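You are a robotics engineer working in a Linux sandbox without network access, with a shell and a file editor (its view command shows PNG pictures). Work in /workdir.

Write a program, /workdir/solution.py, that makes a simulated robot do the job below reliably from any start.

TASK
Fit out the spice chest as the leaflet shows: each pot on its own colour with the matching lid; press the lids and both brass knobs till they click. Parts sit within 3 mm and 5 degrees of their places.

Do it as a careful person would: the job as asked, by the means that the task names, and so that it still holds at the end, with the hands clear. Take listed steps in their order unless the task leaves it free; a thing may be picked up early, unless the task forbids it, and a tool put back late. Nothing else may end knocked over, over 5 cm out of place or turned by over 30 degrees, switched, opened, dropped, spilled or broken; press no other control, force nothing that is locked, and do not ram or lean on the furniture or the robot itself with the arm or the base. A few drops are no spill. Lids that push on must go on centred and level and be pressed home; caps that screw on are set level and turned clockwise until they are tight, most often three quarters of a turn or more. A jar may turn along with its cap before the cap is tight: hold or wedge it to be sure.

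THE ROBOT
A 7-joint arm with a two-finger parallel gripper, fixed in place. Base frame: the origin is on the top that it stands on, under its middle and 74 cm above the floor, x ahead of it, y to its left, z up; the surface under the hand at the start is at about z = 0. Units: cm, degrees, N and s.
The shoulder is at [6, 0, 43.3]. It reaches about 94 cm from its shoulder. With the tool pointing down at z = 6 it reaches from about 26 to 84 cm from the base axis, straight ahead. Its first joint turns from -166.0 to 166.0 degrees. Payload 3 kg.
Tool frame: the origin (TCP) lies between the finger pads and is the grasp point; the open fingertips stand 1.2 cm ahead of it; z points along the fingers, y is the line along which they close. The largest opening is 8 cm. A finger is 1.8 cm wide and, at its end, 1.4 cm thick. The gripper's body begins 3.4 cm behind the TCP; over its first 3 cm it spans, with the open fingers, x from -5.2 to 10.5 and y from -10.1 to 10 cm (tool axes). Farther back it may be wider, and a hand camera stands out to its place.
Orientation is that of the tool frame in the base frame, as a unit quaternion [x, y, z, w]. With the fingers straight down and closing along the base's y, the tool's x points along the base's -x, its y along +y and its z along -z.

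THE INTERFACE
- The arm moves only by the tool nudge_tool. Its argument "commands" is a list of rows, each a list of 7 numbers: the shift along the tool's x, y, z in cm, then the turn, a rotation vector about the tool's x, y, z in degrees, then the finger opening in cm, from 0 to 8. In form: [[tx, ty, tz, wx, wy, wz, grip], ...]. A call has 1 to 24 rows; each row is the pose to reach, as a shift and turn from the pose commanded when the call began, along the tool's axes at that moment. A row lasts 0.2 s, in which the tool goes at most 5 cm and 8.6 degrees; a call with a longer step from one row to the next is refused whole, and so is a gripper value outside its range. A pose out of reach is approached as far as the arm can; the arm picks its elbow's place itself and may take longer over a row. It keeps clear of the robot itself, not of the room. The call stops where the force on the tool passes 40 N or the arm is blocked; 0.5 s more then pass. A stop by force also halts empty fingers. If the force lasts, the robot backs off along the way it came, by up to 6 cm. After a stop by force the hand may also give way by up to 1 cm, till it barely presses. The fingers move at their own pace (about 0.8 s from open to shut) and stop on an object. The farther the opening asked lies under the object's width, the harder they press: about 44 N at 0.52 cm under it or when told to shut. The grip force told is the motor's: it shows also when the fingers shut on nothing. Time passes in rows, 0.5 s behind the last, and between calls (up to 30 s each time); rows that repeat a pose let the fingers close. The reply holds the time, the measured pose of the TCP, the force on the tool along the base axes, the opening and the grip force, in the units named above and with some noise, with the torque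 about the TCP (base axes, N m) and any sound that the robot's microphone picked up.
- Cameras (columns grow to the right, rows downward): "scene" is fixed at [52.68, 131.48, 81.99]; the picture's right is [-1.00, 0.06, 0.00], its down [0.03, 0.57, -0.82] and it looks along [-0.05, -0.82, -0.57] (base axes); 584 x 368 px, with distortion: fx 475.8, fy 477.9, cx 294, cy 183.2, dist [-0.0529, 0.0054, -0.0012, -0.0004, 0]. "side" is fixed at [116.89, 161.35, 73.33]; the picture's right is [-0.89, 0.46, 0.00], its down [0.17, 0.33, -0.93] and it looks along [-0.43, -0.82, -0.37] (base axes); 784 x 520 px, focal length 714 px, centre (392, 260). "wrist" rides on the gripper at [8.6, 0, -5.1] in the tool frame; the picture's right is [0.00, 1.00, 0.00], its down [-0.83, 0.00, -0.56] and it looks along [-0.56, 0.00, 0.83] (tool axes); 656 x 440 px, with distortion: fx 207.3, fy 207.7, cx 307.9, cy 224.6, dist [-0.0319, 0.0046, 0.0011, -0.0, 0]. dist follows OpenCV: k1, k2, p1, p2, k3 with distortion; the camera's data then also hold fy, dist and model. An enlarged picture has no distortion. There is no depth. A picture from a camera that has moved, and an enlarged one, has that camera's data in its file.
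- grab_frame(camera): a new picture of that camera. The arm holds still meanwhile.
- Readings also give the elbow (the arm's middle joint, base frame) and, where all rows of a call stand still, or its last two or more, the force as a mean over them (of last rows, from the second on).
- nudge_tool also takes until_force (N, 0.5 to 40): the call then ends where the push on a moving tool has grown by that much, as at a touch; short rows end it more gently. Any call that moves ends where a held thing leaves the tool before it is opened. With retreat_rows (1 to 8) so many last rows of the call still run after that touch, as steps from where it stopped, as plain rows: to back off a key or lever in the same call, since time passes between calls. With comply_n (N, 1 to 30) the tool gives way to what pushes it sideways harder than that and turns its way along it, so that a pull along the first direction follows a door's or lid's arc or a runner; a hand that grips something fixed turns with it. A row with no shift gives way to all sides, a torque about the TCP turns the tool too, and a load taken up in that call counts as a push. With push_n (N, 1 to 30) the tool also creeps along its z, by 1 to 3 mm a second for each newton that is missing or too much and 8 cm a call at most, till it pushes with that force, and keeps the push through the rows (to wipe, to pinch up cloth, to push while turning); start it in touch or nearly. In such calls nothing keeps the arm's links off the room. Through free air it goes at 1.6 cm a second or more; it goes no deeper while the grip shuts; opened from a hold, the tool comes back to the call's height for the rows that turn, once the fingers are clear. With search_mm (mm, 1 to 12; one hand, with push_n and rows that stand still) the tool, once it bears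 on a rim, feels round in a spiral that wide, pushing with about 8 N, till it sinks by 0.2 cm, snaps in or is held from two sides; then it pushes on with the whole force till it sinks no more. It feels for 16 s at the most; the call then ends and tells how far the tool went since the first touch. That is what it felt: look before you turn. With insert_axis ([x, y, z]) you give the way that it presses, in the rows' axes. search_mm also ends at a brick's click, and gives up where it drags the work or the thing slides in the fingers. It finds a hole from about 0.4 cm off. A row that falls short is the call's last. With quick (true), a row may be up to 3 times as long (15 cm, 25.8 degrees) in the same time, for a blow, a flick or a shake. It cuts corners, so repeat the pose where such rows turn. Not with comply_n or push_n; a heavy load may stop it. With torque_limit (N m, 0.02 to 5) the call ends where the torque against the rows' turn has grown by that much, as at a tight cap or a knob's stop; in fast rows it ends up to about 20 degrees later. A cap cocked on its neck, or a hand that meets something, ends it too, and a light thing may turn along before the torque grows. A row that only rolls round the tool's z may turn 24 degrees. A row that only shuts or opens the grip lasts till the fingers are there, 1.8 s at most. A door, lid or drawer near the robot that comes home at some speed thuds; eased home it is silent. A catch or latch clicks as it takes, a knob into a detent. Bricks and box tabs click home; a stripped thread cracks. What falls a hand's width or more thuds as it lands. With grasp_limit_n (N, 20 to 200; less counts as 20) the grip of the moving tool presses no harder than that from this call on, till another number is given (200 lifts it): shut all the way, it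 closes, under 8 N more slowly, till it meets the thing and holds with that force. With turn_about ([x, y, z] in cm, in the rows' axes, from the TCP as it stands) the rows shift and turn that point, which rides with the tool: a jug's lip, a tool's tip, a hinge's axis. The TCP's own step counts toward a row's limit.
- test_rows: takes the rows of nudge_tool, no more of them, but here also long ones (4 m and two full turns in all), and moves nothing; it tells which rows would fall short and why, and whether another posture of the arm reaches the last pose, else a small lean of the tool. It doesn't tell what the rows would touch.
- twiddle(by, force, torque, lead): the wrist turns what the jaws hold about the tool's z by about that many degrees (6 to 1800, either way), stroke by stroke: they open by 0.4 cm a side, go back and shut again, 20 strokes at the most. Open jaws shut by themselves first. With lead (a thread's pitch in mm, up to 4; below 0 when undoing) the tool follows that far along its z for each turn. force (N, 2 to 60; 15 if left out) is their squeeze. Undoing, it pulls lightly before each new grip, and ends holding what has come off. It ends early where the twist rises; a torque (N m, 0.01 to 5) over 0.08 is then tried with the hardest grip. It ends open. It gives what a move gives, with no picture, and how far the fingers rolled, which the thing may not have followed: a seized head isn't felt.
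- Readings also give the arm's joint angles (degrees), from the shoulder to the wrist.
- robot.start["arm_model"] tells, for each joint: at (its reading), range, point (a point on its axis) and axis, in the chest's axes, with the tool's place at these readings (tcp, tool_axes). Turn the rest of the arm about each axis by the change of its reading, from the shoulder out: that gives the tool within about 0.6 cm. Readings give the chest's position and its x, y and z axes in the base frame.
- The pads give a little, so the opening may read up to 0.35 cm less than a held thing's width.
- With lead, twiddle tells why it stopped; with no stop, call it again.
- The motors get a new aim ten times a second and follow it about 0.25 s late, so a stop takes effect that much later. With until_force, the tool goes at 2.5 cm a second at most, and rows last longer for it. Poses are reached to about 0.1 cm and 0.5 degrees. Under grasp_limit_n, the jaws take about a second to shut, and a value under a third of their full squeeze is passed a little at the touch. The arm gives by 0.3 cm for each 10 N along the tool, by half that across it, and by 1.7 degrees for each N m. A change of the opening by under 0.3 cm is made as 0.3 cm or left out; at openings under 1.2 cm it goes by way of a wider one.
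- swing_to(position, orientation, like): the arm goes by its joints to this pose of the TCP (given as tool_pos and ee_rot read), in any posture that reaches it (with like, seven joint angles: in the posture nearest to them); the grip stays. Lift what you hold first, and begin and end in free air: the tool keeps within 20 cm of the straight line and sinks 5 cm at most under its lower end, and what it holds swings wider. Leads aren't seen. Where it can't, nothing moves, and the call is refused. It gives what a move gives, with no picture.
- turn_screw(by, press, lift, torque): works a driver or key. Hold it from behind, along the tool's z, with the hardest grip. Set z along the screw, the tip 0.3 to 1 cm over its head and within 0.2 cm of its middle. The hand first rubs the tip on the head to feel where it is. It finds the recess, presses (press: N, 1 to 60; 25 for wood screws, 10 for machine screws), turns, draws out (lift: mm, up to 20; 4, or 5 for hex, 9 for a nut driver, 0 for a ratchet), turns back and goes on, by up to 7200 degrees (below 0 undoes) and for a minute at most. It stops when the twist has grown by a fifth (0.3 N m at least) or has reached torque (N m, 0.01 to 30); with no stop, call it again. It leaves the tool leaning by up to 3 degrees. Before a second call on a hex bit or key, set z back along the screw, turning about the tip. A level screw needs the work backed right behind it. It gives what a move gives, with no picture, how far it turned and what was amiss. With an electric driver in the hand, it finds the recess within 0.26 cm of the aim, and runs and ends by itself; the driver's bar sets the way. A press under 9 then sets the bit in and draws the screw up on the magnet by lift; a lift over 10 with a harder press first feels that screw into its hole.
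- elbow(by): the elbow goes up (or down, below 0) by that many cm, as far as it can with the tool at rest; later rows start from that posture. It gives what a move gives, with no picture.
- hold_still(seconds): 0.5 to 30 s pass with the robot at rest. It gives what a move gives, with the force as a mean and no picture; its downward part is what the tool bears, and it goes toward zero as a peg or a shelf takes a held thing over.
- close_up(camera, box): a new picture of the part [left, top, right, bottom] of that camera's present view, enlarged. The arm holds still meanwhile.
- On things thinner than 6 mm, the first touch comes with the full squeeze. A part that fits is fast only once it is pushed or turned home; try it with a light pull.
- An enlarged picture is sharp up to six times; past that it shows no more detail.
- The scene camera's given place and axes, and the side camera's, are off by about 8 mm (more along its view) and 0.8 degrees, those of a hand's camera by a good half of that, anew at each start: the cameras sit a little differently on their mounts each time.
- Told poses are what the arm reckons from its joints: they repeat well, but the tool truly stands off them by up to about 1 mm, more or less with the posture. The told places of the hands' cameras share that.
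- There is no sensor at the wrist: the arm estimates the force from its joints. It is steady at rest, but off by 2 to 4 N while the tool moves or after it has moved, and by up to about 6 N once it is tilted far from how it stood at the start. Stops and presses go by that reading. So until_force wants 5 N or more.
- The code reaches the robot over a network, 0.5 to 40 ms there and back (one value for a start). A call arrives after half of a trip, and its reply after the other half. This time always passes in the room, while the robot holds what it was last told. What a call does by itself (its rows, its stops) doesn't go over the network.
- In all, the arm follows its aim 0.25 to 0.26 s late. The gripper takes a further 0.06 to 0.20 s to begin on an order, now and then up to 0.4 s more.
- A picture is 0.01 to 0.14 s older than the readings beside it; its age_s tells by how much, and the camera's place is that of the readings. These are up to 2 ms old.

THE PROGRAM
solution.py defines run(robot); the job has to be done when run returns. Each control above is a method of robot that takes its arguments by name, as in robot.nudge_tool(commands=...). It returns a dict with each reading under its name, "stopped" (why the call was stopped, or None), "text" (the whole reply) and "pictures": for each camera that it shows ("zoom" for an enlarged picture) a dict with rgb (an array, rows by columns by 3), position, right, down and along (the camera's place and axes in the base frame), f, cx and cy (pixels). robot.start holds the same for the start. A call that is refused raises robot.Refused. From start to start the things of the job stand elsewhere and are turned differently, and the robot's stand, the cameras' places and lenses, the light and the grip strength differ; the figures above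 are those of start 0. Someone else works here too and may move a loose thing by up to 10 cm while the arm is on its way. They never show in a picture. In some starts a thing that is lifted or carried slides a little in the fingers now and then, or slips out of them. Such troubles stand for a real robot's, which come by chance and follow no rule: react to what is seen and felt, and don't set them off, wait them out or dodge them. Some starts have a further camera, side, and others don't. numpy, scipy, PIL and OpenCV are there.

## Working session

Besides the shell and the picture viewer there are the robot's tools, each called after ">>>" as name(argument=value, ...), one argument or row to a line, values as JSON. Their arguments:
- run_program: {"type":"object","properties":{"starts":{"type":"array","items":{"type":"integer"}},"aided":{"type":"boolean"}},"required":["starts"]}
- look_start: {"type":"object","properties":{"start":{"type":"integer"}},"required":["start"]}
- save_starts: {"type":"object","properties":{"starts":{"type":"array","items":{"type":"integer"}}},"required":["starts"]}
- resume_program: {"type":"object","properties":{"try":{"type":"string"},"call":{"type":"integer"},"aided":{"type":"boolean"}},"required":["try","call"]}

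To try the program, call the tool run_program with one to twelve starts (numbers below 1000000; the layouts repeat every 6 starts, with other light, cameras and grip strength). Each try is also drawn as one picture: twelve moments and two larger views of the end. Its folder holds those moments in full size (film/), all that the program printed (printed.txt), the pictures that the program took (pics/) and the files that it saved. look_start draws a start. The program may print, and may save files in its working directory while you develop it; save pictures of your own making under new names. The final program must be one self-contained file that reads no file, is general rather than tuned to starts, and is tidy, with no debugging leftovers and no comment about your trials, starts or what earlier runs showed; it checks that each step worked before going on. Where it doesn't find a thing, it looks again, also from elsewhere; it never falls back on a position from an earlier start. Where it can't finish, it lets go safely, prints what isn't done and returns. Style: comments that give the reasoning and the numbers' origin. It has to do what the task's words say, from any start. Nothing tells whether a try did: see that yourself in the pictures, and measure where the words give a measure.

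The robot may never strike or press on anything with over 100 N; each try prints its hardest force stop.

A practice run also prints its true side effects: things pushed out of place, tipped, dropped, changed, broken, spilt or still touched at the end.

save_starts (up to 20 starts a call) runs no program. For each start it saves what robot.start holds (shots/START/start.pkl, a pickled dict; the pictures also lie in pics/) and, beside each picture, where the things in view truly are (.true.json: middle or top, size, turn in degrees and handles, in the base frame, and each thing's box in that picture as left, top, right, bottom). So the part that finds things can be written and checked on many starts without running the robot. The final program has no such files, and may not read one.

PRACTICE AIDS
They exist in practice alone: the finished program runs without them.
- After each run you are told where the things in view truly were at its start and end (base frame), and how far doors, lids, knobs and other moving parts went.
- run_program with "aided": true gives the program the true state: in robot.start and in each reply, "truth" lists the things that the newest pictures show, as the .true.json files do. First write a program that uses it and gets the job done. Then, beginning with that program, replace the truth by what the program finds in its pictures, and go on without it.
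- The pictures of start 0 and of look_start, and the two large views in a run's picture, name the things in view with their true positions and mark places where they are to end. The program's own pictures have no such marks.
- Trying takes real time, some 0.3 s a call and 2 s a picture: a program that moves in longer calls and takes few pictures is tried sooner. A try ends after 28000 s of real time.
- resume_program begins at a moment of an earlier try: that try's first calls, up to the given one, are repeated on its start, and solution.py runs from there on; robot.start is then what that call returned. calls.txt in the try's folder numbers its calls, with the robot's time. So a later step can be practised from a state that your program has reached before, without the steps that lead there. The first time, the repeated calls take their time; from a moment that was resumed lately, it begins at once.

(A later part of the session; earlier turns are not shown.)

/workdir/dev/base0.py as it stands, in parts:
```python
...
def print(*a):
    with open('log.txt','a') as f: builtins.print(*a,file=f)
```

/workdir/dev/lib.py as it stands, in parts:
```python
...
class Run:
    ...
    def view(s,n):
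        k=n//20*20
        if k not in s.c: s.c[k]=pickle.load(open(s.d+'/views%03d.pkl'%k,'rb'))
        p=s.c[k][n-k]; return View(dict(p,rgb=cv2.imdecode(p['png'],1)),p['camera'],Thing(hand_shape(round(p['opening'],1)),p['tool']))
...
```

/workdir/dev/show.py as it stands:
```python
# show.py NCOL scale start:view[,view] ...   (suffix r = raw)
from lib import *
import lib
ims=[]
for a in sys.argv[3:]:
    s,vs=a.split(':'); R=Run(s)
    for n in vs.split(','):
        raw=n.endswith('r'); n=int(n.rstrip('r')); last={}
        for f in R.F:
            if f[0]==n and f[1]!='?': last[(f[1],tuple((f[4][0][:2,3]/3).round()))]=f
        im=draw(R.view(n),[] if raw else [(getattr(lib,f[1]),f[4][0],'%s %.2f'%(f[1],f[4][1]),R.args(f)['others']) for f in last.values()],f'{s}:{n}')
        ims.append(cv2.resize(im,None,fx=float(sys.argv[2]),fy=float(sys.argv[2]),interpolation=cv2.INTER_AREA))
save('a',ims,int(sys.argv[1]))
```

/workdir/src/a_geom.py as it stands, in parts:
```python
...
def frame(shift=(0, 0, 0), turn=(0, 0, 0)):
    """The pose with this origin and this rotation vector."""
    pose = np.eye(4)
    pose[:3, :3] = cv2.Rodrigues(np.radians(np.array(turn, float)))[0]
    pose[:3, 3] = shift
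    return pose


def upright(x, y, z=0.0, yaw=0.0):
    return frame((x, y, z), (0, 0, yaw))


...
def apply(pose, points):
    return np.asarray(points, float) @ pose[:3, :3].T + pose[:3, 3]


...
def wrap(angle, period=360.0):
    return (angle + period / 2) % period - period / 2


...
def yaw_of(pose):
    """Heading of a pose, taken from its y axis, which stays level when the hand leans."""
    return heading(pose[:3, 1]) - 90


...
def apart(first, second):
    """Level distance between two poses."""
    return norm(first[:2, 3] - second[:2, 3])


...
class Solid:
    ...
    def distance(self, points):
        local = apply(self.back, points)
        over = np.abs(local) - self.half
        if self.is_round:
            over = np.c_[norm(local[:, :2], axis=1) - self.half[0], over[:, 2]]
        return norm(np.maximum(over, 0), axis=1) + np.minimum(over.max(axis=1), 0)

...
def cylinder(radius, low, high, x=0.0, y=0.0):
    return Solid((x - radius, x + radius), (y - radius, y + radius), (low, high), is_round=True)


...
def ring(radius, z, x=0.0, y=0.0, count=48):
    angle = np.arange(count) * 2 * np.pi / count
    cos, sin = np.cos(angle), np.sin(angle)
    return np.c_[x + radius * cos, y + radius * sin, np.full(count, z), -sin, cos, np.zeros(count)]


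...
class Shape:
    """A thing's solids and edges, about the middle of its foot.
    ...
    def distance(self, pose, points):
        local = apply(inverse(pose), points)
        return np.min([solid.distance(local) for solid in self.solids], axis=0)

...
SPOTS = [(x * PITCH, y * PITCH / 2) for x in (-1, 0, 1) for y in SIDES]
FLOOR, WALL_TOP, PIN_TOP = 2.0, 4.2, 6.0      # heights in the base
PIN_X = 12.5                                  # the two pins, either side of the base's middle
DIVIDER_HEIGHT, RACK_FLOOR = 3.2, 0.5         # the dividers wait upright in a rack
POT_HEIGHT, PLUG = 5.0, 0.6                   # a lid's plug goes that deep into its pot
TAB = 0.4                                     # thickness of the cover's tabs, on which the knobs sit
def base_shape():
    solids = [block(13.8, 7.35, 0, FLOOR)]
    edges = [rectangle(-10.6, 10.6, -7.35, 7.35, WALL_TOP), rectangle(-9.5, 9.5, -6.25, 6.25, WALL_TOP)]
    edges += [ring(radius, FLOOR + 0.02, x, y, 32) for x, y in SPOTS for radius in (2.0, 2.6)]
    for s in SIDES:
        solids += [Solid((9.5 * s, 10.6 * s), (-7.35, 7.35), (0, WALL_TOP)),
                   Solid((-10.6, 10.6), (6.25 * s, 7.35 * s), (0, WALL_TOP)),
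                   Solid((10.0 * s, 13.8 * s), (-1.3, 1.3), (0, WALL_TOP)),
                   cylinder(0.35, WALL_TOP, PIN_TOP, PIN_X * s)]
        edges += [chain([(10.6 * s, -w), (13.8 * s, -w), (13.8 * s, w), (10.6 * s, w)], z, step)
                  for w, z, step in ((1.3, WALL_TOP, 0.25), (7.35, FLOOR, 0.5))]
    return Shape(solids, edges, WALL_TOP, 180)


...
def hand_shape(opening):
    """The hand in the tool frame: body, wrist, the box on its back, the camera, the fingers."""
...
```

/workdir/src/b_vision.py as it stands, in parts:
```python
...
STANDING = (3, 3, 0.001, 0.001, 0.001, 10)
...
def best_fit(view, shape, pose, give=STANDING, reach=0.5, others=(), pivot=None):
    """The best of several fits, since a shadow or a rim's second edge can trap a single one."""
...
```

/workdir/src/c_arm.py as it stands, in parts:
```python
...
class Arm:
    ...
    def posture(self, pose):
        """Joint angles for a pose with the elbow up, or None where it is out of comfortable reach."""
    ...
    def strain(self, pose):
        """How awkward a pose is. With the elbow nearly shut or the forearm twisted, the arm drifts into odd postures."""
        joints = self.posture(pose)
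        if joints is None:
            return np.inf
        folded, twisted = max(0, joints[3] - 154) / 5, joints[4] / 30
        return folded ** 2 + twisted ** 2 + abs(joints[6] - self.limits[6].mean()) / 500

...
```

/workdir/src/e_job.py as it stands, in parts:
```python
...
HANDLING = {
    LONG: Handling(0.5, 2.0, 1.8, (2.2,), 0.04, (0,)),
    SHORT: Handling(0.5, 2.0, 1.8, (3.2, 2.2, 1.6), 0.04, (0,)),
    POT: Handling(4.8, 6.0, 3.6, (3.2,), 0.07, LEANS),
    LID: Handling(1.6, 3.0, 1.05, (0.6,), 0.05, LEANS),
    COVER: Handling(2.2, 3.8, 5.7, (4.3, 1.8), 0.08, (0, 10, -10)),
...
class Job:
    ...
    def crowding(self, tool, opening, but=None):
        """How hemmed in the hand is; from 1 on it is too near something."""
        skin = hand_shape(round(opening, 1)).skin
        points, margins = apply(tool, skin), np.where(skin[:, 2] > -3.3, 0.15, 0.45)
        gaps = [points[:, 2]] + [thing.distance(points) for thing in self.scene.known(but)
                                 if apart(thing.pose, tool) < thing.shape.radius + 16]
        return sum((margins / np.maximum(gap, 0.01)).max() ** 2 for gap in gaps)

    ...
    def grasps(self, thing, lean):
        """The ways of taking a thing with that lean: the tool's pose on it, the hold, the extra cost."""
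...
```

```bash
cd /workdir && ./lg 1 | sed -n '/PLAN first knob/,$p' | grep -v 'firm\|way' | ./sh 150; ls runs/016_start1 | head -30
```

```text
PLAN first knob (-6.17 -27.38 -0.00 y-0.00 t0.0) [20.66 27.38 27.77] (-6.20 -27.42 1.79 y60.0 l-10.0)
 #543 nudge 1 (40.43 -20.52 17.92 y1.4 l0.2) F [0.5 0.2 -1.2] op 3.26 0.1 
 #544 swing 0 (17.00 -34.24 13.00 y30.8 l-2.2) F [2.8 0.4 1.0] op 3.26 0.0 [ -74 15 2 158 3 12 -106] 
 #545 swing 0 (-6.76 -28.52 8.74 y60.0 l-10.2) F [0.8 -1.5 0.9] op 3.26 0.1 [-115 22 1 160 5 8 -179] 
 fit v257 locate KNOB (-6.35 -27.52 -0.00 y-0.02 t0.0) s0.67 v1.00 d [-0.18 -0.14 -0. -0. 0. -0.02]
 #548 test every row is in reach
 #549 nudge 15 u12 (-6.37 -27.62 1.81 y59.9 l-10.2) F [1.9 0.6 0.8] op 3.26 0.0 
 fit v258 locate KNOB (-6.21 -27.32 -0.09 y-0.02 t0.0) s0.48 v1.00 d [ 0.13 0.2 -0.09 0.01 0.01 -0. ]
 #551 nudge 1 (-6.36 -27.62 1.81 y59.9 l-10.2) F [1.9 0.6 0.7] op 1.66 30.2 
HOLD [ 0.1 0.01 -0.05 -0.59 -8.84 -0.05] (-6.28 -27.40 0.08 y0.32 t9.1)
 #553 nudge 6 (-6.98 -28.59 9.06 y59.9 l-10.2) F [0.2 0.4 -0.9] op 1.66 30.2 
HOLD [-0.05 0.03 0.16 -0.18 9.62 0.04] (-7.04 -28.54 7.17 y-0.03 t1.0)
 #555 swing 0 (10.52 -31.94 12.23 y30.3 l-5.8) F [-2.2 -0.1 -0.9] op 1.66 30.2 [ -77 16 4 161 53 6 -157] 
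 #556 swing 0 (26.50 -20.82 14.75 y1.2 l-10.9) F [-0.3 -1.5 0.7] op 1.66 29.8 [ -37 10 5 162 104 5 -138] 
HOLD [-0.03 -0.07 -0.01 0.02 -0.01 -0.01] (26.56 -20.84 12.87 y-58.72 t0.1)
 fit v262 locate COVER (40.39 -20.50 4.13 y1.08 t0.0) s0.85 v0.55 d [ 0.05 0.05 0. 0. -0. 0.02]
 #559 nudge 1 (27.82 -20.86 14.67 y1.2 l-10.8) F [-1.0 0.6 1.5] op 1.66 30.1 
 #560 nudge 5 (27.85 -20.69 8.68 y1.2 l-10.9) F [0.4 0.5 1.3] op 1.66 29.6 
 #561 nudge 6 (27.85 -20.68 8.23 y1.2 l-10.8) F [0.4 -1.2 1.7] op 1.66 30.0 
HOLD [ 0.01 -0.12 -0.01 -0. -0. -0.01] (27.87 -20.75 6.35 y-58.70 t0.1)
MISS 0.021 [ 0.01 0.02 -1.82 -0.05 -0.06 -0.01]
 #563 nudge 12 u9 (27.92 -20.75 7.78 y1.2 l-10.8) F [0.7 -0.6 -0.2] op 1.66 29.7 row 11: touchpo 
HOLD [-0.08 -0.1 0.01 -0.43 2.45 0.04] (27.96 -20.79 5.89 y-58.68 t2.5)
LEDGE 1.4 0.00
 #565 nudge 1 (27.89 -20.73 8.53 y1.2 l-10.9) F [-0.1 0.5 0.4] op 1.66 30.2 
 #566 nudge 1 (27.65 -20.71 8.62 y1.0 l-13.0) F [0.9 -0.3 -0.2] op 1.66 30.0 
 #567 nudge 7 (27.69 -20.68 8.09 y1.1 l-13.0) F [2.0 -1.3 0.3] op 1.66 29.9 
HOLD [-0.01 0.02 -0.02 0.03 -0.01 -0.01] (27.80 -20.71 6.23 y-58.72 t0.3)
MISS 0.098 [ 0.08 0.07 -1.7 0.16 -0.22 0.04]
 #569 nudge 1 (27.76 -20.60 8.52 y1.1 l-13.2) F [1.7 -1.0 -2.4] op 1.66 30.4 
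 #570 nudge 7 (27.80 -20.65 8.07 y1.1 l-13.2) F [1.2 0.8 -0.4] op 1.66 30.0 
HOLD [-0.02 -0.03 0.05 0.03 -0.02 -0. ] (27.95 -20.75 6.14 y-58.78 t0.3)
MISS 0.058 [-0.04 -0.04 -1.62 0.19 0.29 0.1 ]
 #572 nudge 1 (27.72 -20.68 8.55 y1.2 l-13.8) F [0.5 0.9 -1.1] op 1.66 30.3 
 #573 nudge 7 (27.74 -20.71 8.05 y1.1 l-13.8) F [1.2 1.4 1.7] op 1.66 29.7 
HOLD [ 0.07 -0.01 -0.01 0.02 0.04 -0.01] (27.81 -20.78 6.16 y-58.74 t0.5)
MISS 0.098 [ 0. 0.09 -1.63 -0.38 0.34 0.06]
 #575 nudge 1 (27.80 -20.65 8.52 y1.1 l-13.0) F [-0.4 0.9 -1.6] op 1.66 29.7 
 #576 nudge 6 (27.87 -20.67 8.06 y1.1 l-13.0) F [-0.1 2.5 1.0] op 1.66 30.2 
HOLD [ 0.02 0. -0. 0.03 -0.01 -0.01] (27.96 -20.71 6.17 y-58.72 t0.3)
MISS 0.070 [-0.01 -0.06 -1.65 0.16 -0.23 0.04]
 #578 nudge 10 u9 (27.82 -20.69 7.78 y1.1 l-13.0) F [-0.4 2.5 2.6] op 1.66 30.3 row 9: touchpos 
HOLD [-0.1 -0.01 0.03 0.03 0.03 -0.01] (28.03 -20.74 5.89 y-58.72 t0.3)
LEDGE 1.4 -0.03
 #580 nudge 1 (27.84 -20.65 8.42 y1.1 l-13.0) F [1.1 0.2 -0.3] op 1.66 29.6 
 #581 nudge 1 (27.82 -20.65 8.53 y1.1 l-13.0) F [0.6 0.5 -0.4] op 1.66 29.7 
 #582 nudge 7 (27.73 -20.67 8.10 y1.1 l-13.0) F [0.3 1.8 0.9] op 1.66 29.9 
HOLD [-0.08 0. 0.04 0.03 0. -0.01] (27.92 -20.71 6.19 y-58.72 t0.3)
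MISS 0.058 [ 0.05 0.04 -1.67 0.17 -0.24 0. ]
 #584 nudge 1 (27.79 -20.60 8.47 y1.2 l-13.6) F [1.2 -0.9 -1.1] op 1.66 29.9 
 #585 nudge 7 (27.83 -20.60 8.08 y1.1 l-13.7) F [2.9 -0.4 1.1] op 1.66 29.7 
HOLD [-0.09 -0.01 0.01 0.03 0.02 -0.02] (28.05 -20.66 6.20 y-58.73 t0.4)
MISS 0.109 [ 0.02 -0.11 -1.68 -0.28 0.31 0.01]
 #587 nudge 1 (27.80 -20.74 8.50 y1.1 l-13.0) F [1.4 1.1 -2.4] op 1.66 29.9 
 #588 nudge 7 (27.77 -20.71 8.05 y1.1 l-13.0) F [0.8 0.9 0.4] op 1.66 29.5 
HOLD [-0.07 -0.01 0.01 0.02 0.03 -0.01] (27.95 -20.77 6.17 y-58.72 t0.3)
MISS 0.041 [-0. 0.04 -1.64 0.19 -0.26 0. ]
 #590 nudge 1 (27.70 -20.68 8.55 y1.2 l-13.5) F [2.1 1.2 -0.9] op 1.66 30.3 
 #591 nudge 6 (27.79 -20.67 8.02 y1.2 l-13.6) F [1.4 -0.1 -0.1] op 1.66 29.9 
HOLD [-0.04 -0.03 0.03 0.05 0.04 -0.01] (27.97 -20.75 6.11 y-58.64 t0.4)
MISS 0.017 [-0.02 0. -1.59 -0.25 0.32 -0.08]
 #593 nudge 9 u9 (27.71 -20.70 7.59 y1.1 l-13.5) F [-1.9 -1.5 6.5] op 1.66 30.5 
HOLD [-0.61 -0.05 0.33 0.2 0.48 -0.1 ] (28.49 -20.80 5.53 y-58.72 t0.5)
LEDGE 1.4 -0.39
 #595 nudge 3 u9 (27.69 -20.72 6.97 y1.2 l-13.5) F [-0.9 -2.2 2.2] op 1.66 29.7 
 #596 nudge 10 u9 (27.67 -20.72 6.72 y1.2 l-13.6) F [-0.6 0.9 1.2] op 1.66 29.9 row 9: touchpos 
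HOLD [-0.01 0.03 -0.02 0.01 0.02 -0.03] (28.45 -20.79 4.68 y-58.56 t0.3)
LEFT 0.16
 #598 nudge 14 u16 (27.62 -20.70 6.57 y1.1 l-13.7) F [-3.4 2.1 0.9] op 1.66 29.9 row 10: touchpo {'heard': 'snap'}
NOTE click True
 #599 nudge 1 (27.77 -20.77 6.53 y1.1 l-13.7) F [0.4 1.8 0.3] op 3.14 0.0 
 #600 nudge 3 (26.15 -20.70 13.34 y1.2 l-13.3) F [0.4 0.8 0.5] op 3.14 0.1 
 fit v276 locate KNOB (27.89 -20.77 4.69 y1.08 t0.3) s0.69 v1.00 d [-0.01 -0.03 0.17 -0.05 0.29 0.01]
SEATED first knob [-0.01 -0.03 0.17 -0.05 0.29 0.01]
PLAN second knob (-2.80 -21.76 -0.00 y-0.00 t0.0) [ 4.03 4.44 4.97 6.41 7.62 8.95 15.24 15.62] (-2.87 -21.88 1.93 y-120.0 l28.0)
 #602 nudge 1 (26.16 -20.69 13.34 y1.1 l-13.3) F [0.2 0.8 1.1] op 3.14 0.2 
 #603 swing 0 (12.37 -30.16 10.61 y-59.1 l0.7) F [1.3 -0.2 0.9] op 3.14 0.1 [-70 18 -5 158 63 19 -78] 
 #604 swing 0 (-4.52 -24.72 8.13 y-120.1 l27.8) F [0.4 -3.3 0.7] op 3.14 0.1 [-111 24 -2 156 9 28 -2] 
 fit v278 locate KNOB (-2.85 -21.64 -0.00 y-0.00 t0.0) s0.68 v1.00 d [-0.04 0.12 -0. -0. -0. 0. ]
 #607 test every row is in reach
 #608 nudge 16 u12 (-2.91 -21.77 1.91 y-119.9 l27.8) F [-0.9 -1.2 1.0] op 3.14 0.1 
 fit v279 locate KNOB (-2.87 -21.67 -0.10 y-0.00 t0.0) s0.83 v1.00 d [-0.03 -0.03 -0.1 -0.02 0.02 -0. ]
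 #610 nudge 1 (-2.91 -21.77 1.93 y-120.0 l28.0) F [-0.7 -1.3 2.1] op 1.7 30.0 
HOLD [-0.14 -0.09 0.16 -0.28 -1.43 -0.11] (-2.96 -21.69 -0.21 y0.01 t1.4)
 #612 nudge 6 (-4.54 -24.62 8.50 y-119.9 l28.1) F [0.5 0.5 -1.4] op 1.7 29.9 
HOLD [-0.02 0.01 0.03 0. -0.03 0.02] (-4.59 -24.54 6.33 y0.02 t1.4)
 #614 swing 0 (-5.68 -27.41 13.03 y-120.0 l28.0) F [0.9 -0.1 -0.1] op 1.7 30.2 [-110 15 -4 154 6 39 1] 
 #615 swing 0 (22.76 -39.62 13.29 y-58.5 l28.4) F [-2.4 -0.4 2.2] op 1.7 29.9 [-62 28 -4 128 -1 52 -7] 
 #616 swing 0 (56.40 -20.02 14.14 y1.2 l29.3) F [1.1 -0.3 0.6] op 1.7 29.3 [-18 40 -1 104 -10 65 -13] 
HOLD [ 0.12 0. 0.09 -0. -0.03 -0. ] (56.16 -20.12 11.99 y121.14 t0.2)
 fit v283 locate COVER (40.31 -20.58 4.13 y0.96 t0.0) s0.85 v0.63 d [-0.08 -0.07 0. -0. -0. -0.12]
 #619 nudge 2 (52.97 -20.22 14.21 y1.0 l29.3) F [4.3 0.1 0.6] op 1.7 30.4 
 #620 nudge 4 (53.02 -20.26 8.92 y1.0 l29.3) F [1.8 -1.5 2.4] op 1.7 30.1 
 #621 nudge 6 (53.00 -20.28 8.40 y1.2 l29.3) F [3.5 -0.8 2.7] op 1.7 30.2 
HOLD [ 0.12 0.03 0.07 -0.02 0.03 -0.01] (52.77 -20.35 6.26 y121.14 t0.1)
MISS 0.053 [-0.04 -0.03 -1.74 0.02 -0.11 -0. ]
 #623 nudge 1 (53.12 -20.32 8.97 y1.2 l29.3) F [1.2 -0.8 0.3] op 1.7 29.9 
 #624 nudge 6 (53.09 -20.29 8.47 y1.2 l29.3) F [1.8 0.5 1.7] op 1.7 29.4 
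HOLD [ 0.13 0.01 0.1 -0.01 0.02 0.01] (52.84 -20.38 6.31 y121.13 t0.1)
MISS 0.027 [ 0.03 0.01 -1.79 0.02 -0.13 0.01]
 #626 nudge 12 u9 (53.13 -20.27 7.74 y1.0 l29.2) F [2.9 0.6 3.9] op 1.7 29.8 
HOLD [ 0.12 -0.01 0.07 -0.01 0.04 -0. ] (52.90 -20.37 5.60 y120.97 t0.2)
LEDGE 1.4 -0.33
 #628 nudge 3 u9 (53.09 -20.27 7.06 y1.0 l29.3) F [2.7 -1.6 3.2] op 1.7 30.1 
 #629 nudge 11 u9 (53.14 -20.29 6.89 y1.0 l29.3) F [1.6 1.1 4.4] op 1.7 29.9 row 9: touchpos 
HOLD [ 0.1 0.04 0.07 -0.01 0.02 0. ] (52.93 -20.34 4.74 y120.96 t0.1)
LEFT 0.21
 #631 nudge 14 u16 (53.17 -20.28 6.88 y1.0 l29.3) F [1.4 1.5 3.8] op 1.7 29.5 row 10: touchpo 
 #632 nudge 20 u28 (53.28 -20.22 6.31 y1.1 l29.3) F [-2.8 5.9 23.1] op 1.66 29.6 {'heard': 'snap'}
NOTE click True
 #633 nudge 4 (53.28 -20.22 6.30 y1.1 l29.3) F [-2.1 5.6 21.1] op 1.66 29.7 
 #634 nudge 1 (53.27 -20.22 6.29 y1.0 l29.2) F [1.8 1.0 1.5] op 3.17 0.0 
 #635 nudge 3 (56.58 -20.15 11.72 y1.1 l29.2) F [0.7 -0.2 2.4] op 3.17 0.1 
 fit v288 locate KNOB (52.86 -20.29 4.67 y0.95 t0.7) s0.74 v1.00 d [ 0.05 0.07 0.14 -0.23 -0.65 0. ]
SEATED second knob [ 0.05 0.07 0.14 -0.23 -0.65 0. ]
real 860 cpu 210 views 289
calls.txt
film
film.png
fits.pkl
log.txt
pics
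printed.txt
solution.py
texts.txt
views000.pkl
views020.pkl
views040.pkl
views060.pkl
views080.pkl
views100.pkl
views120.pkl
views140.pkl
views160.pkl
views180.pkl
views200.pkl
views220.pkl
views240.pkl
views260.pkl
views280.pkl
```

```bash
cd /workdir && ./lg 14 texts.txt | sed -n '/^#574/,$p' | cut -c1-400; python3 -c "
import pickle
s=pickle.load(open('shots/14/start.pkl','rb')); print(s['arm_model'])"; cd dev; python3 show.py 3 0.6 14:265,267,268,269r,270r 1:263r
```

```text
#574 time_s: 701.2
tool_pos: [40.1, 12.72, 7.78]
ee_rot: [0.938, 0.33, 0.1, -0.034]
force: [0.0, -2.3, 1.5]
moment: [0.17, -0.07, -0.25]
opening: 1.65
gripper_force: 40.0
joint angles: [17.3, 32.7, -2.8, 159.7, -15.4, -24.4, -188.9]
elbow: [29.0, 6.79, 65.4]
joints allow a turn about the tool's z of: [360.0, -60.0]
chest position: [-0.0, -0.0, 43.31]
chest axes: [[1.0, 0.0, 0.0], [0.0, 1.0, 0.0], [0.0, 0.0, 1.0]]
#576 time_s: 702.8
tool_pos: [40.11, 12.74, 7.74]
ee_rot: [0.938, 0.33, 0.1, -0.034]
force: [0.6, -1.4, -2.1]
moment: [0.16, -0.25, -0.09]
opening: 1.65
gripper_force: 40.2
joint angles: [17.5, 32.8, -2.9, 159.5, -15.5, -24.3, -188.7]
elbow: [29.11, 6.8, 65.4]
joints allow a turn about the tool's z of: [360.0, -60.0]
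chest position: [-0.0, -0.0, 43.31]
chest axes: [[1.0, 0.0, 0.0], [0.0, 1.0, 0.0], [0.0, 0.0, 1.0]]
stopped in row 3: the force on the tool changed by as much as was asked; the commanded pose now lies on the row's line, as far along as the tool got
{'at': [21.04, -10.94, 2.2, 152.93, 0.71, 38.07, 22.64], 'range': [[-164.0, 164.0], [-99.0, 99.0], [-164.0, 164.0], [6.0, 174.0], [-164.0, 164.0], [-33.0, 179.0], [-209.0, 119.0]], 'point': [[6.0, 0.0, 0.0], [6.0, 0.0, 0.0], [0.4, -2.15, 31.03], [7.84, 1.05, 32.59], [35.62, 12.75, 7.42], [35.62, 12.75, 7.42], [43.73, 16.14, -3.29]], 'axis': [[0.0, 0.0, 1.0], [-0.3589, 0.9334, 0.0], [-0.1772, -0.0681, 0.9818], [-0.3939, 0.9191, -0.0073], [0.5682, 0.2373, -0.788], [-0.3849, 0.9229, 0.0003], [-0.0012, -0.0001, -1.0]], 'slides': [False, False, False, False, False, False, False], 'tcp': [43.72, 16.14, -13.29], 'tool_axes': [[-1.0, 0.0, 0.0012], [0.0, 1.0, -0.0001], [-0.0012, -0.0001, -1.0]]}
```

View /workdir/pics/a.png

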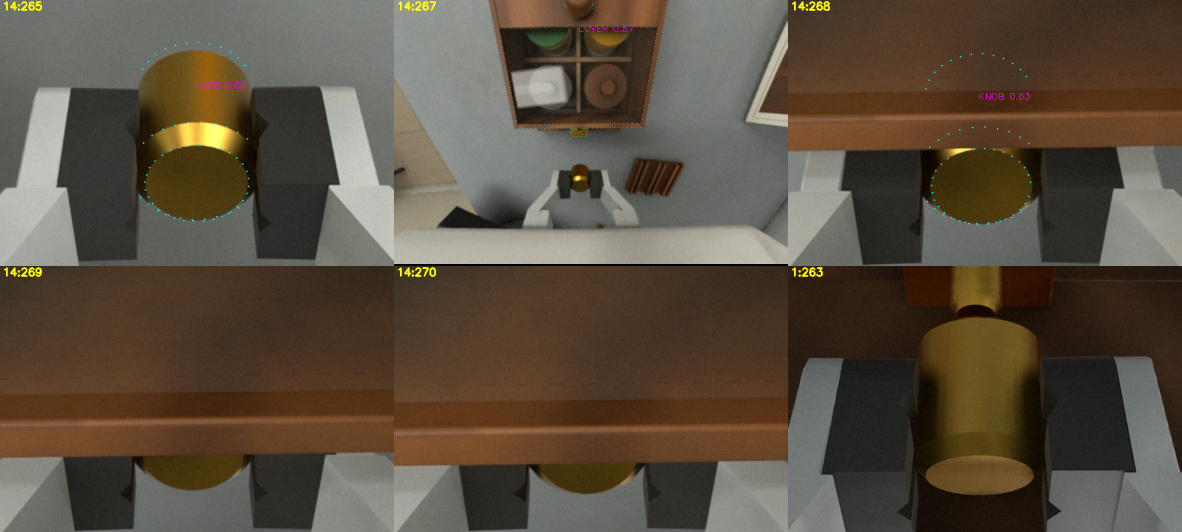

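```bash
cd /workdir/dev; cat m9.py; python3 show.py 3 0.7 14:262r,263r 1:257r,258r,278r,279r
```

```text
from lib import *
import lib
ims=[]
for nm,rs,zs in(('POT',np.arange(2.0,2.7,.01),np.arange(-.4,5.4,.02)),('LID',np.arange(.4,2.8,.01),np.arange(-.3,2.6,.01))):
    acc=np.zeros((len(zs),len(rs))); cnt=acc.copy(); sh=getattr(lib,nm); n=0
    for run in('012_start14','012_start1'):
        R=Run(run)
        for f in R.F:
            if f[1]==nm and f[5] in('locate',) and f[4][1]>.7 and f[4][2]>.7:
                v=R.view(f[0]); p=f[4][0]; n+=1
                if n>24: break
                Z,Rr=np.meshgrid(zs,rs,indexing='ij')
                for a in np.arange(0,360,10):
                    c,s=np.cos(np.radians(a)),np.sin(np.radians(a))
                    e=np.stack([Rr*c,Rr*s,Z,-s+0*Z,c+0*Z,0*Z],-1); e=moved(p,e.reshape(-1,6))
                    vis=(~sh.hides(p,e[:,:3],v.eye,-.15)).reshape(Z.shape)
                    px,nn=v.normals(e.reshape(*Z.shape,6))
                    g=norm(sample(v.slopes[0],px)*nn[...,:1]+sample(v.slopes[1],px)*nn[...,1:],axis=2)
                    acc+=vis*np.sqrt(g); cnt+=vis
    m=acc/np.maximum(cnt,20); mx=cv2.dilate(m,np.ones((9,9)))
    pk=sorted([(m[i,j],rs[j],zs[i]) for i,j in zip(*np.nonzero(m==mx))],reverse=True)[:9]
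    print(nm,n,np.array(pk).round(3).tolist())
    im=np.clip(m[::-1]/m.max()*255,0,255).astype(np.uint8); ims.append(cv2.applyColorMap(cv2.resize(im,(480,580)),cv2.COLORMAP_TURBO)[...,::-1].copy())
save('a',ims,2)
```

View /workdir/pics/a.png

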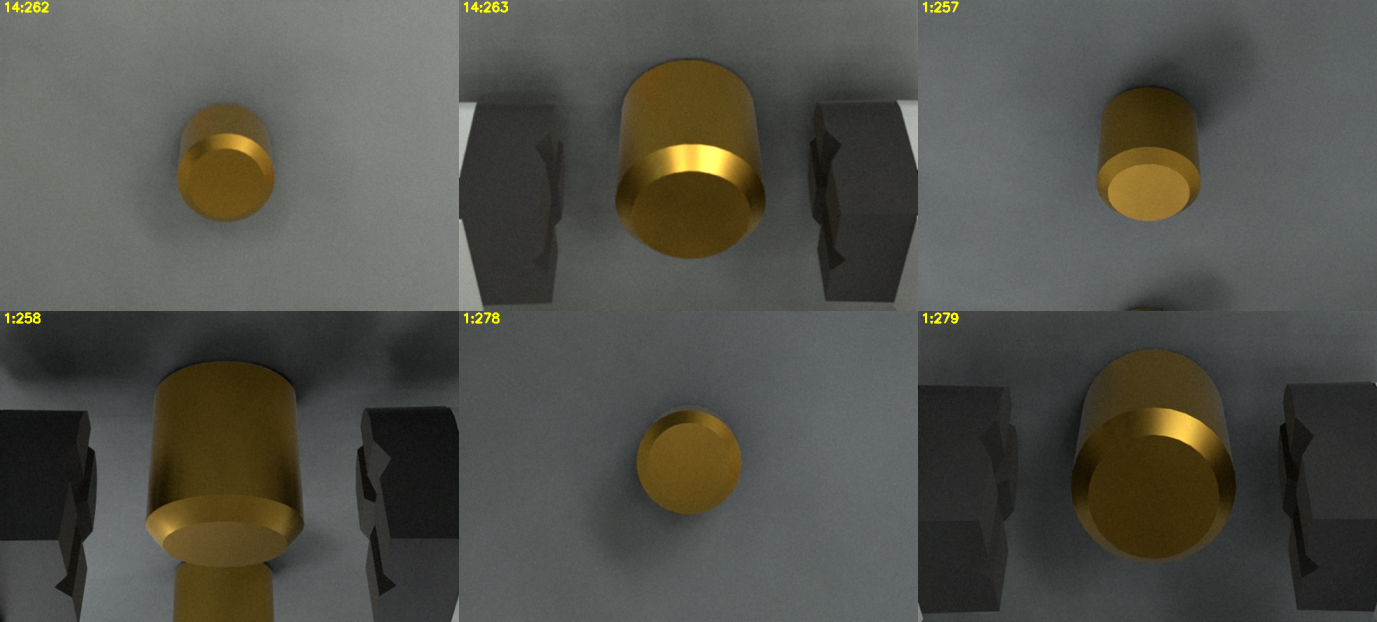

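```bash
cd /workdir/dev; cat > k1.py <<'E'
from lib import *
from scipy.optimize import minimize
sets=[('016_start14',[262,263]),('016_start1',[257,258]),('016_start1',[278,279])]
D=[]
for r,vs in sets:
    R=Run(r)
    for n in vs:
        f=[f for f in R.F if f[0]==n and f[1]=='KNOB'][-1]; D.append((R.view(n),f[4][0]))
def mk(r,h1,r2,h2): return Shape([cylinder(r,0,h1),cylinder(r2,h1,h2)],[ring(r,0,count=32),ring(r,h1,count=32),ring(r2,h2,count=32)],h1)
res=[]
for r in(.88,.9,.92):
 for h1 in(1.45,1.5,1.55,1.6,1.7):
  for c,dh in((.2,.2),(.2,.25),(.25,.25),(.2,.3),(.22,.22)):
    sh=mk(r,h1,r-c,h1+dh)
    F=[best_fit(v,sh,upright(*p[:2,3]),STANDING,.4) for v,p in D]
    res.append((np.mean([f[1] for f in F]),r,h1,c,dh,np.array([f[1] for f in F]),np.array([apart(F[i][0],F[i+1][0]) for i in(0,2,4)])))
for x in sorted(res,key=lambda x:-x[0])[:8]: print('%.3f'%x[0],*x[1:])
E
python3 k1.py
```

```text
0.835 0.9 1.55 0.2 0.2 [0.8  0.84 0.91 0.84 0.74 0.88] [0.05 0.03 0.05]
0.790 0.9 1.6 0.2 0.2 [0.76 0.82 0.88 0.69 0.73 0.86] [0.05 0.09 0.03]
0.776 0.9 1.5 0.2 0.25 [0.78 0.78 0.84 0.73 0.73 0.79] [0.05 0.04 0.06]
0.774 0.9 1.5 0.2 0.2 [0.79 0.74 0.84 0.74 0.74 0.79] [0.07 0.07 0.07]
0.769 0.9 1.55 0.22 0.22 [0.75 0.78 0.82 0.76 0.7  0.79] [0.05 0.05 0.05]
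0.746 0.9 1.55 0.2 0.25 [0.77 0.76 0.82 0.58 0.73 0.82] [0.05 0.05 0.04]
0.741 0.9 1.45 0.2 0.3 [0.71 0.74 0.8  0.73 0.71 0.76] [0.04 0.04 0.05]
0.733 0.9 1.6 0.22 0.22 [0.72 0.78 0.81 0.6  0.7  0.8 ] [0.05 0.12 0.04]
```

```bash
cd /workdir; grep -n "^KNOB" -A2 src/a_geom.py; ./lg 4 | grep '^THING\|^CAL' | tr '\n' ' ' | cut -c1-1500; echo; ./lg 4 | tail -12 | ./sh
```

```text
300:KNOB = Shape([cylinder(0.9, 0, 1.7), cylinder(0.7, 1.7, 1.9)],
301-             [ring(0.9, 0, count=32), ring(0.9, 1.7, count=32), ring(0.7, 1.9, count=32)], 1.7,
302-             patch=((0.5, 0.5, -1), ring(0.45, 1, count=6)[:, :3], ring(2.2, 1, count=16)[:, :3]))
CAL [-0.3  -0.4  -0.03 -0.26  0.18 -0.02] {'brown': (-6.5, -3.25), 'black': (-6.5, 3.25), 'yellow': (0.0, -3.25), 'green': (0.0, 3.25), 'red': (6.5, -3.25), 'white': (6.5, 3.25)} THING  (0.00 0.00 0.00 y0.00 t0.0) THING base (48.85 20.29 -0.05 y44.96 t0.0) THING leaflet (68.67 -0.63 -0.00 y-138.64 t0.0) THING cover (63.36 10.51 -0.00 y41.26 t0.0) THING long divider (42.22 -13.31 0.50 y34.78 t0.0) THING first short divider (39.93 -10.04 0.50 y34.80 t0.0) THING second short divider (37.66 -6.76 0.50 y34.79 t0.0) THING brown lid (35.64 26.67 -0.00 y0.00 t0.0) THING yellow lid (27.23 -7.48 -0.00 y-0.00 t0.0) THING red lid (18.67 13.99 -0.00 y0.00 t0.0) THING black lid (39.41 4.18 -0.00 y0.00 t0.0) THING green lid (24.99 3.07 -0.00 y-0.00 t0.0) THING white lid (32.72 0.10 0.00 y-0.00 t0.0) THING brown pot (77.80 45.04 -0.00 y0.00 t0.0) THING yellow pot (53.13 41.67 0.00 y-0.00 t0.0) THING red pot (73.41 36.25 -0.00 y0.00 t0.0) THING black pot (67.02 41.35 0.00 y0.00 t0.0) THING green pot (59.37 37.93 0.00 y0.00 t0.0) THING white pot (64.14 50.66 0.00 y-0.00 t0.0) THING first knob (15.51 5.98 -0.00 y-0.00 t0.0) THING second knob (16.76 -5.21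 -0.00 y-0.00 t0.0) 

 ~~~~~~~~^^^^^^^^^^^^^^^^^^^^^^^^^^^^
 File "solution.py" line 1110 in take
 self.hold = self.first_hold = self.reach_for(thing seat)
 ~~~~~~~~~~~~~~^^^^^^^^^^^^^
 File "solution.py" line 1087 in reach_for
 grasp hold = self.plan(thing seat refused)
 ~~~~~~~~~^^^^^^^^^^^^^^^^^^^^^^
 File "solution.py" line 1038 in plan
 raise Trouble("there is no room for the hand")
<run_path>.Trouble: there is no room for the hand

real 805 cpu 266 views 251
```

```bash
cd /workdir; python3 - <<'E'
import re
p='src/a_geom.py'; s=open(p).read()
s=s.replace("""KNOB = Shape([cylinder(0.9, 0, 1.7), cylinder(0.7, 1.7, 1.9)],
             [ring(0.9, 0, count=32), ring(0.9, 1.7, count=32), ring(0.7, 1.9, count=32)], 1.7,""","""PIN = Shape([cylinder(0.35, 0, PIN_HEIGHT)], [ring(0.35, PIN_HEIGHT, count=32)], PIN_HEIGHT)
KNOB = Shape([cylinder(0.9, 0, 1.55), cylinder(0.7, 1.55, 1.75)],
             [ring(0.9, 0, count=32), ring(0.9, 1.55, count=32), ring(0.7, 1.75, count=32)], 1.55,""")
s=s.replace("""FLOOR, WALL_TOP, PIN_TOP = 2.0, 4.2, 6.0      # heights in the base
PIN_X = 12.5                                  # the two pins, either side of the base's middle
""","""FLOOR, WALL_TOP = 2.0, 4.2                    # heights in the base
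PIN_X, PIN_HEIGHT = 12.5, 1.4                 # the pins: from the base's middle, and over the cover's tabs
""")
s=s.replace("cylinder(0.35, WALL_TOP, PIN_TOP, PIN_X * s)]","cylinder(0.35, WALL_TOP, WALL_TOP + TAB + PIN_HEIGHT, PIN_X * s)]")
open(p,'w').write(s)
E
cat > dev/k2.py <<'E'
import lib
from lib import *
class Rb: start=pickle.load(open('/workdir/shots/4/start.pkl','rb'))
job=Job(Rb); S=job.scene; A=job.arm
k=S.knobs[0]
for tips in(.7,):
  HANDLING[KNOB]=HANDLING[KNOB]._replace(tips=tips)
  for xy in[(15.5,6),(16.8,-5.2),(16.5,6.6),(6.9,-14.8),(19.5,7.5)]:
    k.pose=upright(*xy); print(xy)
    for lean in(-35,-28,35,42,48,54,57):
        o=[]
        for g,h,e in job.grasps(k,lean):
            t=k.pose@g; b=t@frame((0,0,-7)); j=A.posture(t); jb=A.posture(b)
            if j is not None and jb is not None:
                sk=hand_shape(3.2).skin
                o.append((job.crowding(t,3.2,k)+job.crowding(b,3.2,k),'y%.0f c%.1f/%.1f z%.2f st%.1f j4 %.0f s%.0f'%(wrap(yaw_of(t)),job.crowding(t,3.2,k),job.crowding(b,3.2,k),apply(t,sk)[:,2].min(),S.stand.distance(apply(t,sk)).min(),j[3],max(A.strain(t),A.strain(b)))))
        print('  ',lean,len(o),[x[1] for x in sorted(o)[:2]])
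E
cd dev; python3 k2.py
```

```text
(15.5, 6)
   -35 5 ['y-165 c2025.4/0.0 z0.70 st-1.0 j4 165 s10', 'y-150 c2025.4/0.1 z0.70 st-1.7 j4 167 s9']
   -28 0 []
   35 12 ['y30 c2025.0/1.3 z0.70 st-3.6 j4 167 s9', 'y15 c2025.0/17.4 z0.70 st-3.7 j4 165 s9']
   42 15 ['y15 c2025.1/0.1 z0.70 st-2.5 j4 162 s4', 'y0 c2025.1/0.1 z0.70 st-2.4 j4 161 s5']
   48 19 ['y15 c2025.1/0.0 z0.70 st-1.6 j4 159 s2', 'y0 c2025.1/0.0 z0.70 st-1.6 j4 159 s2']
   54 20 ['y15 c2025.9/0.0 z0.47 st-0.5 j4 155 s0', 'y0 c2025.9/0.0 z0.47 st-0.6 j4 156 s1']
   57 20 ['y15 c43.3/0.0 z0.10 st0.1 j4 153 s0', 'y0 c2044.6/0.0 z0.10 st-0.2 j4 154 s1']
(16.8, -5.2)
   -35 5 ['y-180 c0.9/0.0 z0.70 st0.6 j4 163 s9', 'y165 c2.5/0.0 z0.70 st0.3 j4 166 s8']
   -28 0 []
   35 13 ['y-30 c2025.0/0.2 z0.70 st-2.9 j4 166 s8', 'y-15 c2025.0/0.2 z0.70 st-3.0 j4 166 s8']
   42 16 ['y-30 c2025.1/0.0 z0.70 st-1.7 j4 162 s3', 'y-15 c2025.1/0.0 z0.70 st-1.8 j4 162 s3']
   48 19 ['y-30 c2025.1/0.0 z0.70 st-0.6 j4 158 s1', 'y-15 c2025.1/0.0 z0.70 st-0.7 j4 158 s1']
   54 20 ['y-30 c1.6/0.0 z0.47 st0.5 j4 154 s0', 'y-15 c2.1/0.0 z0.47 st0.4 j4 154 s0']
   57 20 ['y-15 c19.8/0.0 z0.10 st1.0 j4 152 s0', 'y-30 c19.8/0.0 z0.10 st0.9 j4 152 s0']
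(16.5, 6.6)
   -35 5 ['y-165 c2025.4/0.0 z0.70 st0.0 j4 164 s8', 'y-150 c2025.4/0.1 z0.70 st-1.5 j4 166 s7']
   -28 1 ['y-105 c2025.0/225.0 z0.70 st-1.7 j4 160 s15']
   35 13 ['y30 c2025.0/0.1 z0.70 st-2.4 j4 166 s7', 'y15 c2025.0/0.1 z0.70 st-2.6 j4 164 s7']
   42 16 ['y15 c2025.1/0.0 z0.70 st-1.4 j4 161 s3', 'y0 c2025.1/0.0 z0.70 st-1.3 j4 160 s4']
   48 19 ['y15 c2025.1/0.0 z0.70 st-0.4 j4 158 s1', 'y0 c2025.1/0.0 z0.70 st-0.4 j4 158 s2']
   54 20 ['y15 c1.3/0.0 z0.47 st0.7 j4 154 s0', 'y0 c1.7/0.0 z0.47 st0.5 j4 154 s1']
   57 20 ['y15 c19.7/0.0 z0.10 st1.3 j4 152 s0', 'y0 c19.8/0.0 z0.10 st1.0 j4 152 s1']
(6.9, -14.8)
   -35 6 ['y90 c1.7/0.0 z0.70 st0.4 j4 163 s4', 'y105 c2025.4/0.0 z0.70 st0.0 j4 163 s4']
   -28 5 ['y90 c2025.0/0.0 z0.70 st-0.4 j4 167 s10', 'y105 c2025.0/0.0 z0.70 st-0.8 j4 166 s10']
   35 15 ['y-90 c2025.0/0.0 z0.70 st-0.0 j4 163 s4', 'y-75 c2025.0/0.0 z0.70 st-0.2 j4 163 s4']
   42 17 ['y-90 c0.2/0.0 z0.70 st1.2 j4 159 s1', 'y-75 c0.2/0.0 z0.70 st1.0 j4 159 s1']
   48 19 ['y-90 c0.2/0.0 z0.70 st1.6 j4 155 s0', 'y-75 c0.2/0.0 z0.70 st1.5 j4 155 s0']
   54 21 ['y-90 c0.9/0.0 z0.47 st1.6 j4 150 s0', 'y-75 c1.0/0.0 z0.47 st1.9 j4 150 s0']
   57 20 ['y-90 c19.6/0.0 z0.10 st1.6 j4 148 s0', 'y-75 c19.6/0.0 z0.10 st2.2 j4 148 s0']
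(19.5, 7.5)
   -35 5 ['y-180 c0.4/0.0 z0.70 st3.4 j4 160 s4', 'y-165 c0.4/0.0 z0.70 st2.9 j4 162 s3']
   -28 4 ['y-165 c0.1/0.0 z0.70 st2.2 j4 165 s9', 'y-150 c5.7/0.0 z0.70 st0.2 j4 166 s9']
   35 15 ['y-15 c0.2/0.0 z0.70 st1.3 j4 159 s6', 'y0 c0.5/0.0 z0.70 st0.6 j4 160 s4']
   42 17 ['y-15 c0.1/0.0 z0.70 st2.0 j4 157 s3', 'y0 c0.1/0.0 z0.70 st1.7 j4 157 s2']
   48 19 ['y15 c0.2/0.0 z0.70 st2.7 j4 154 s0', 'y-15 c0.2/0.0 z0.70 st2.7 j4 154 s2']
   54 20 ['y15 c0.9/0.0 z0.47 st3.8 j4 150 s0', 'y0 c0.9/0.0 z0.47 st3.6 j4 150 s1']
   57 20 ['y15 c19.6/0.0 z0.10 st4.3 j4 147 s0', 'y0 c19.6/0.0 z0.10 st4.1 j4 148 s1']
```

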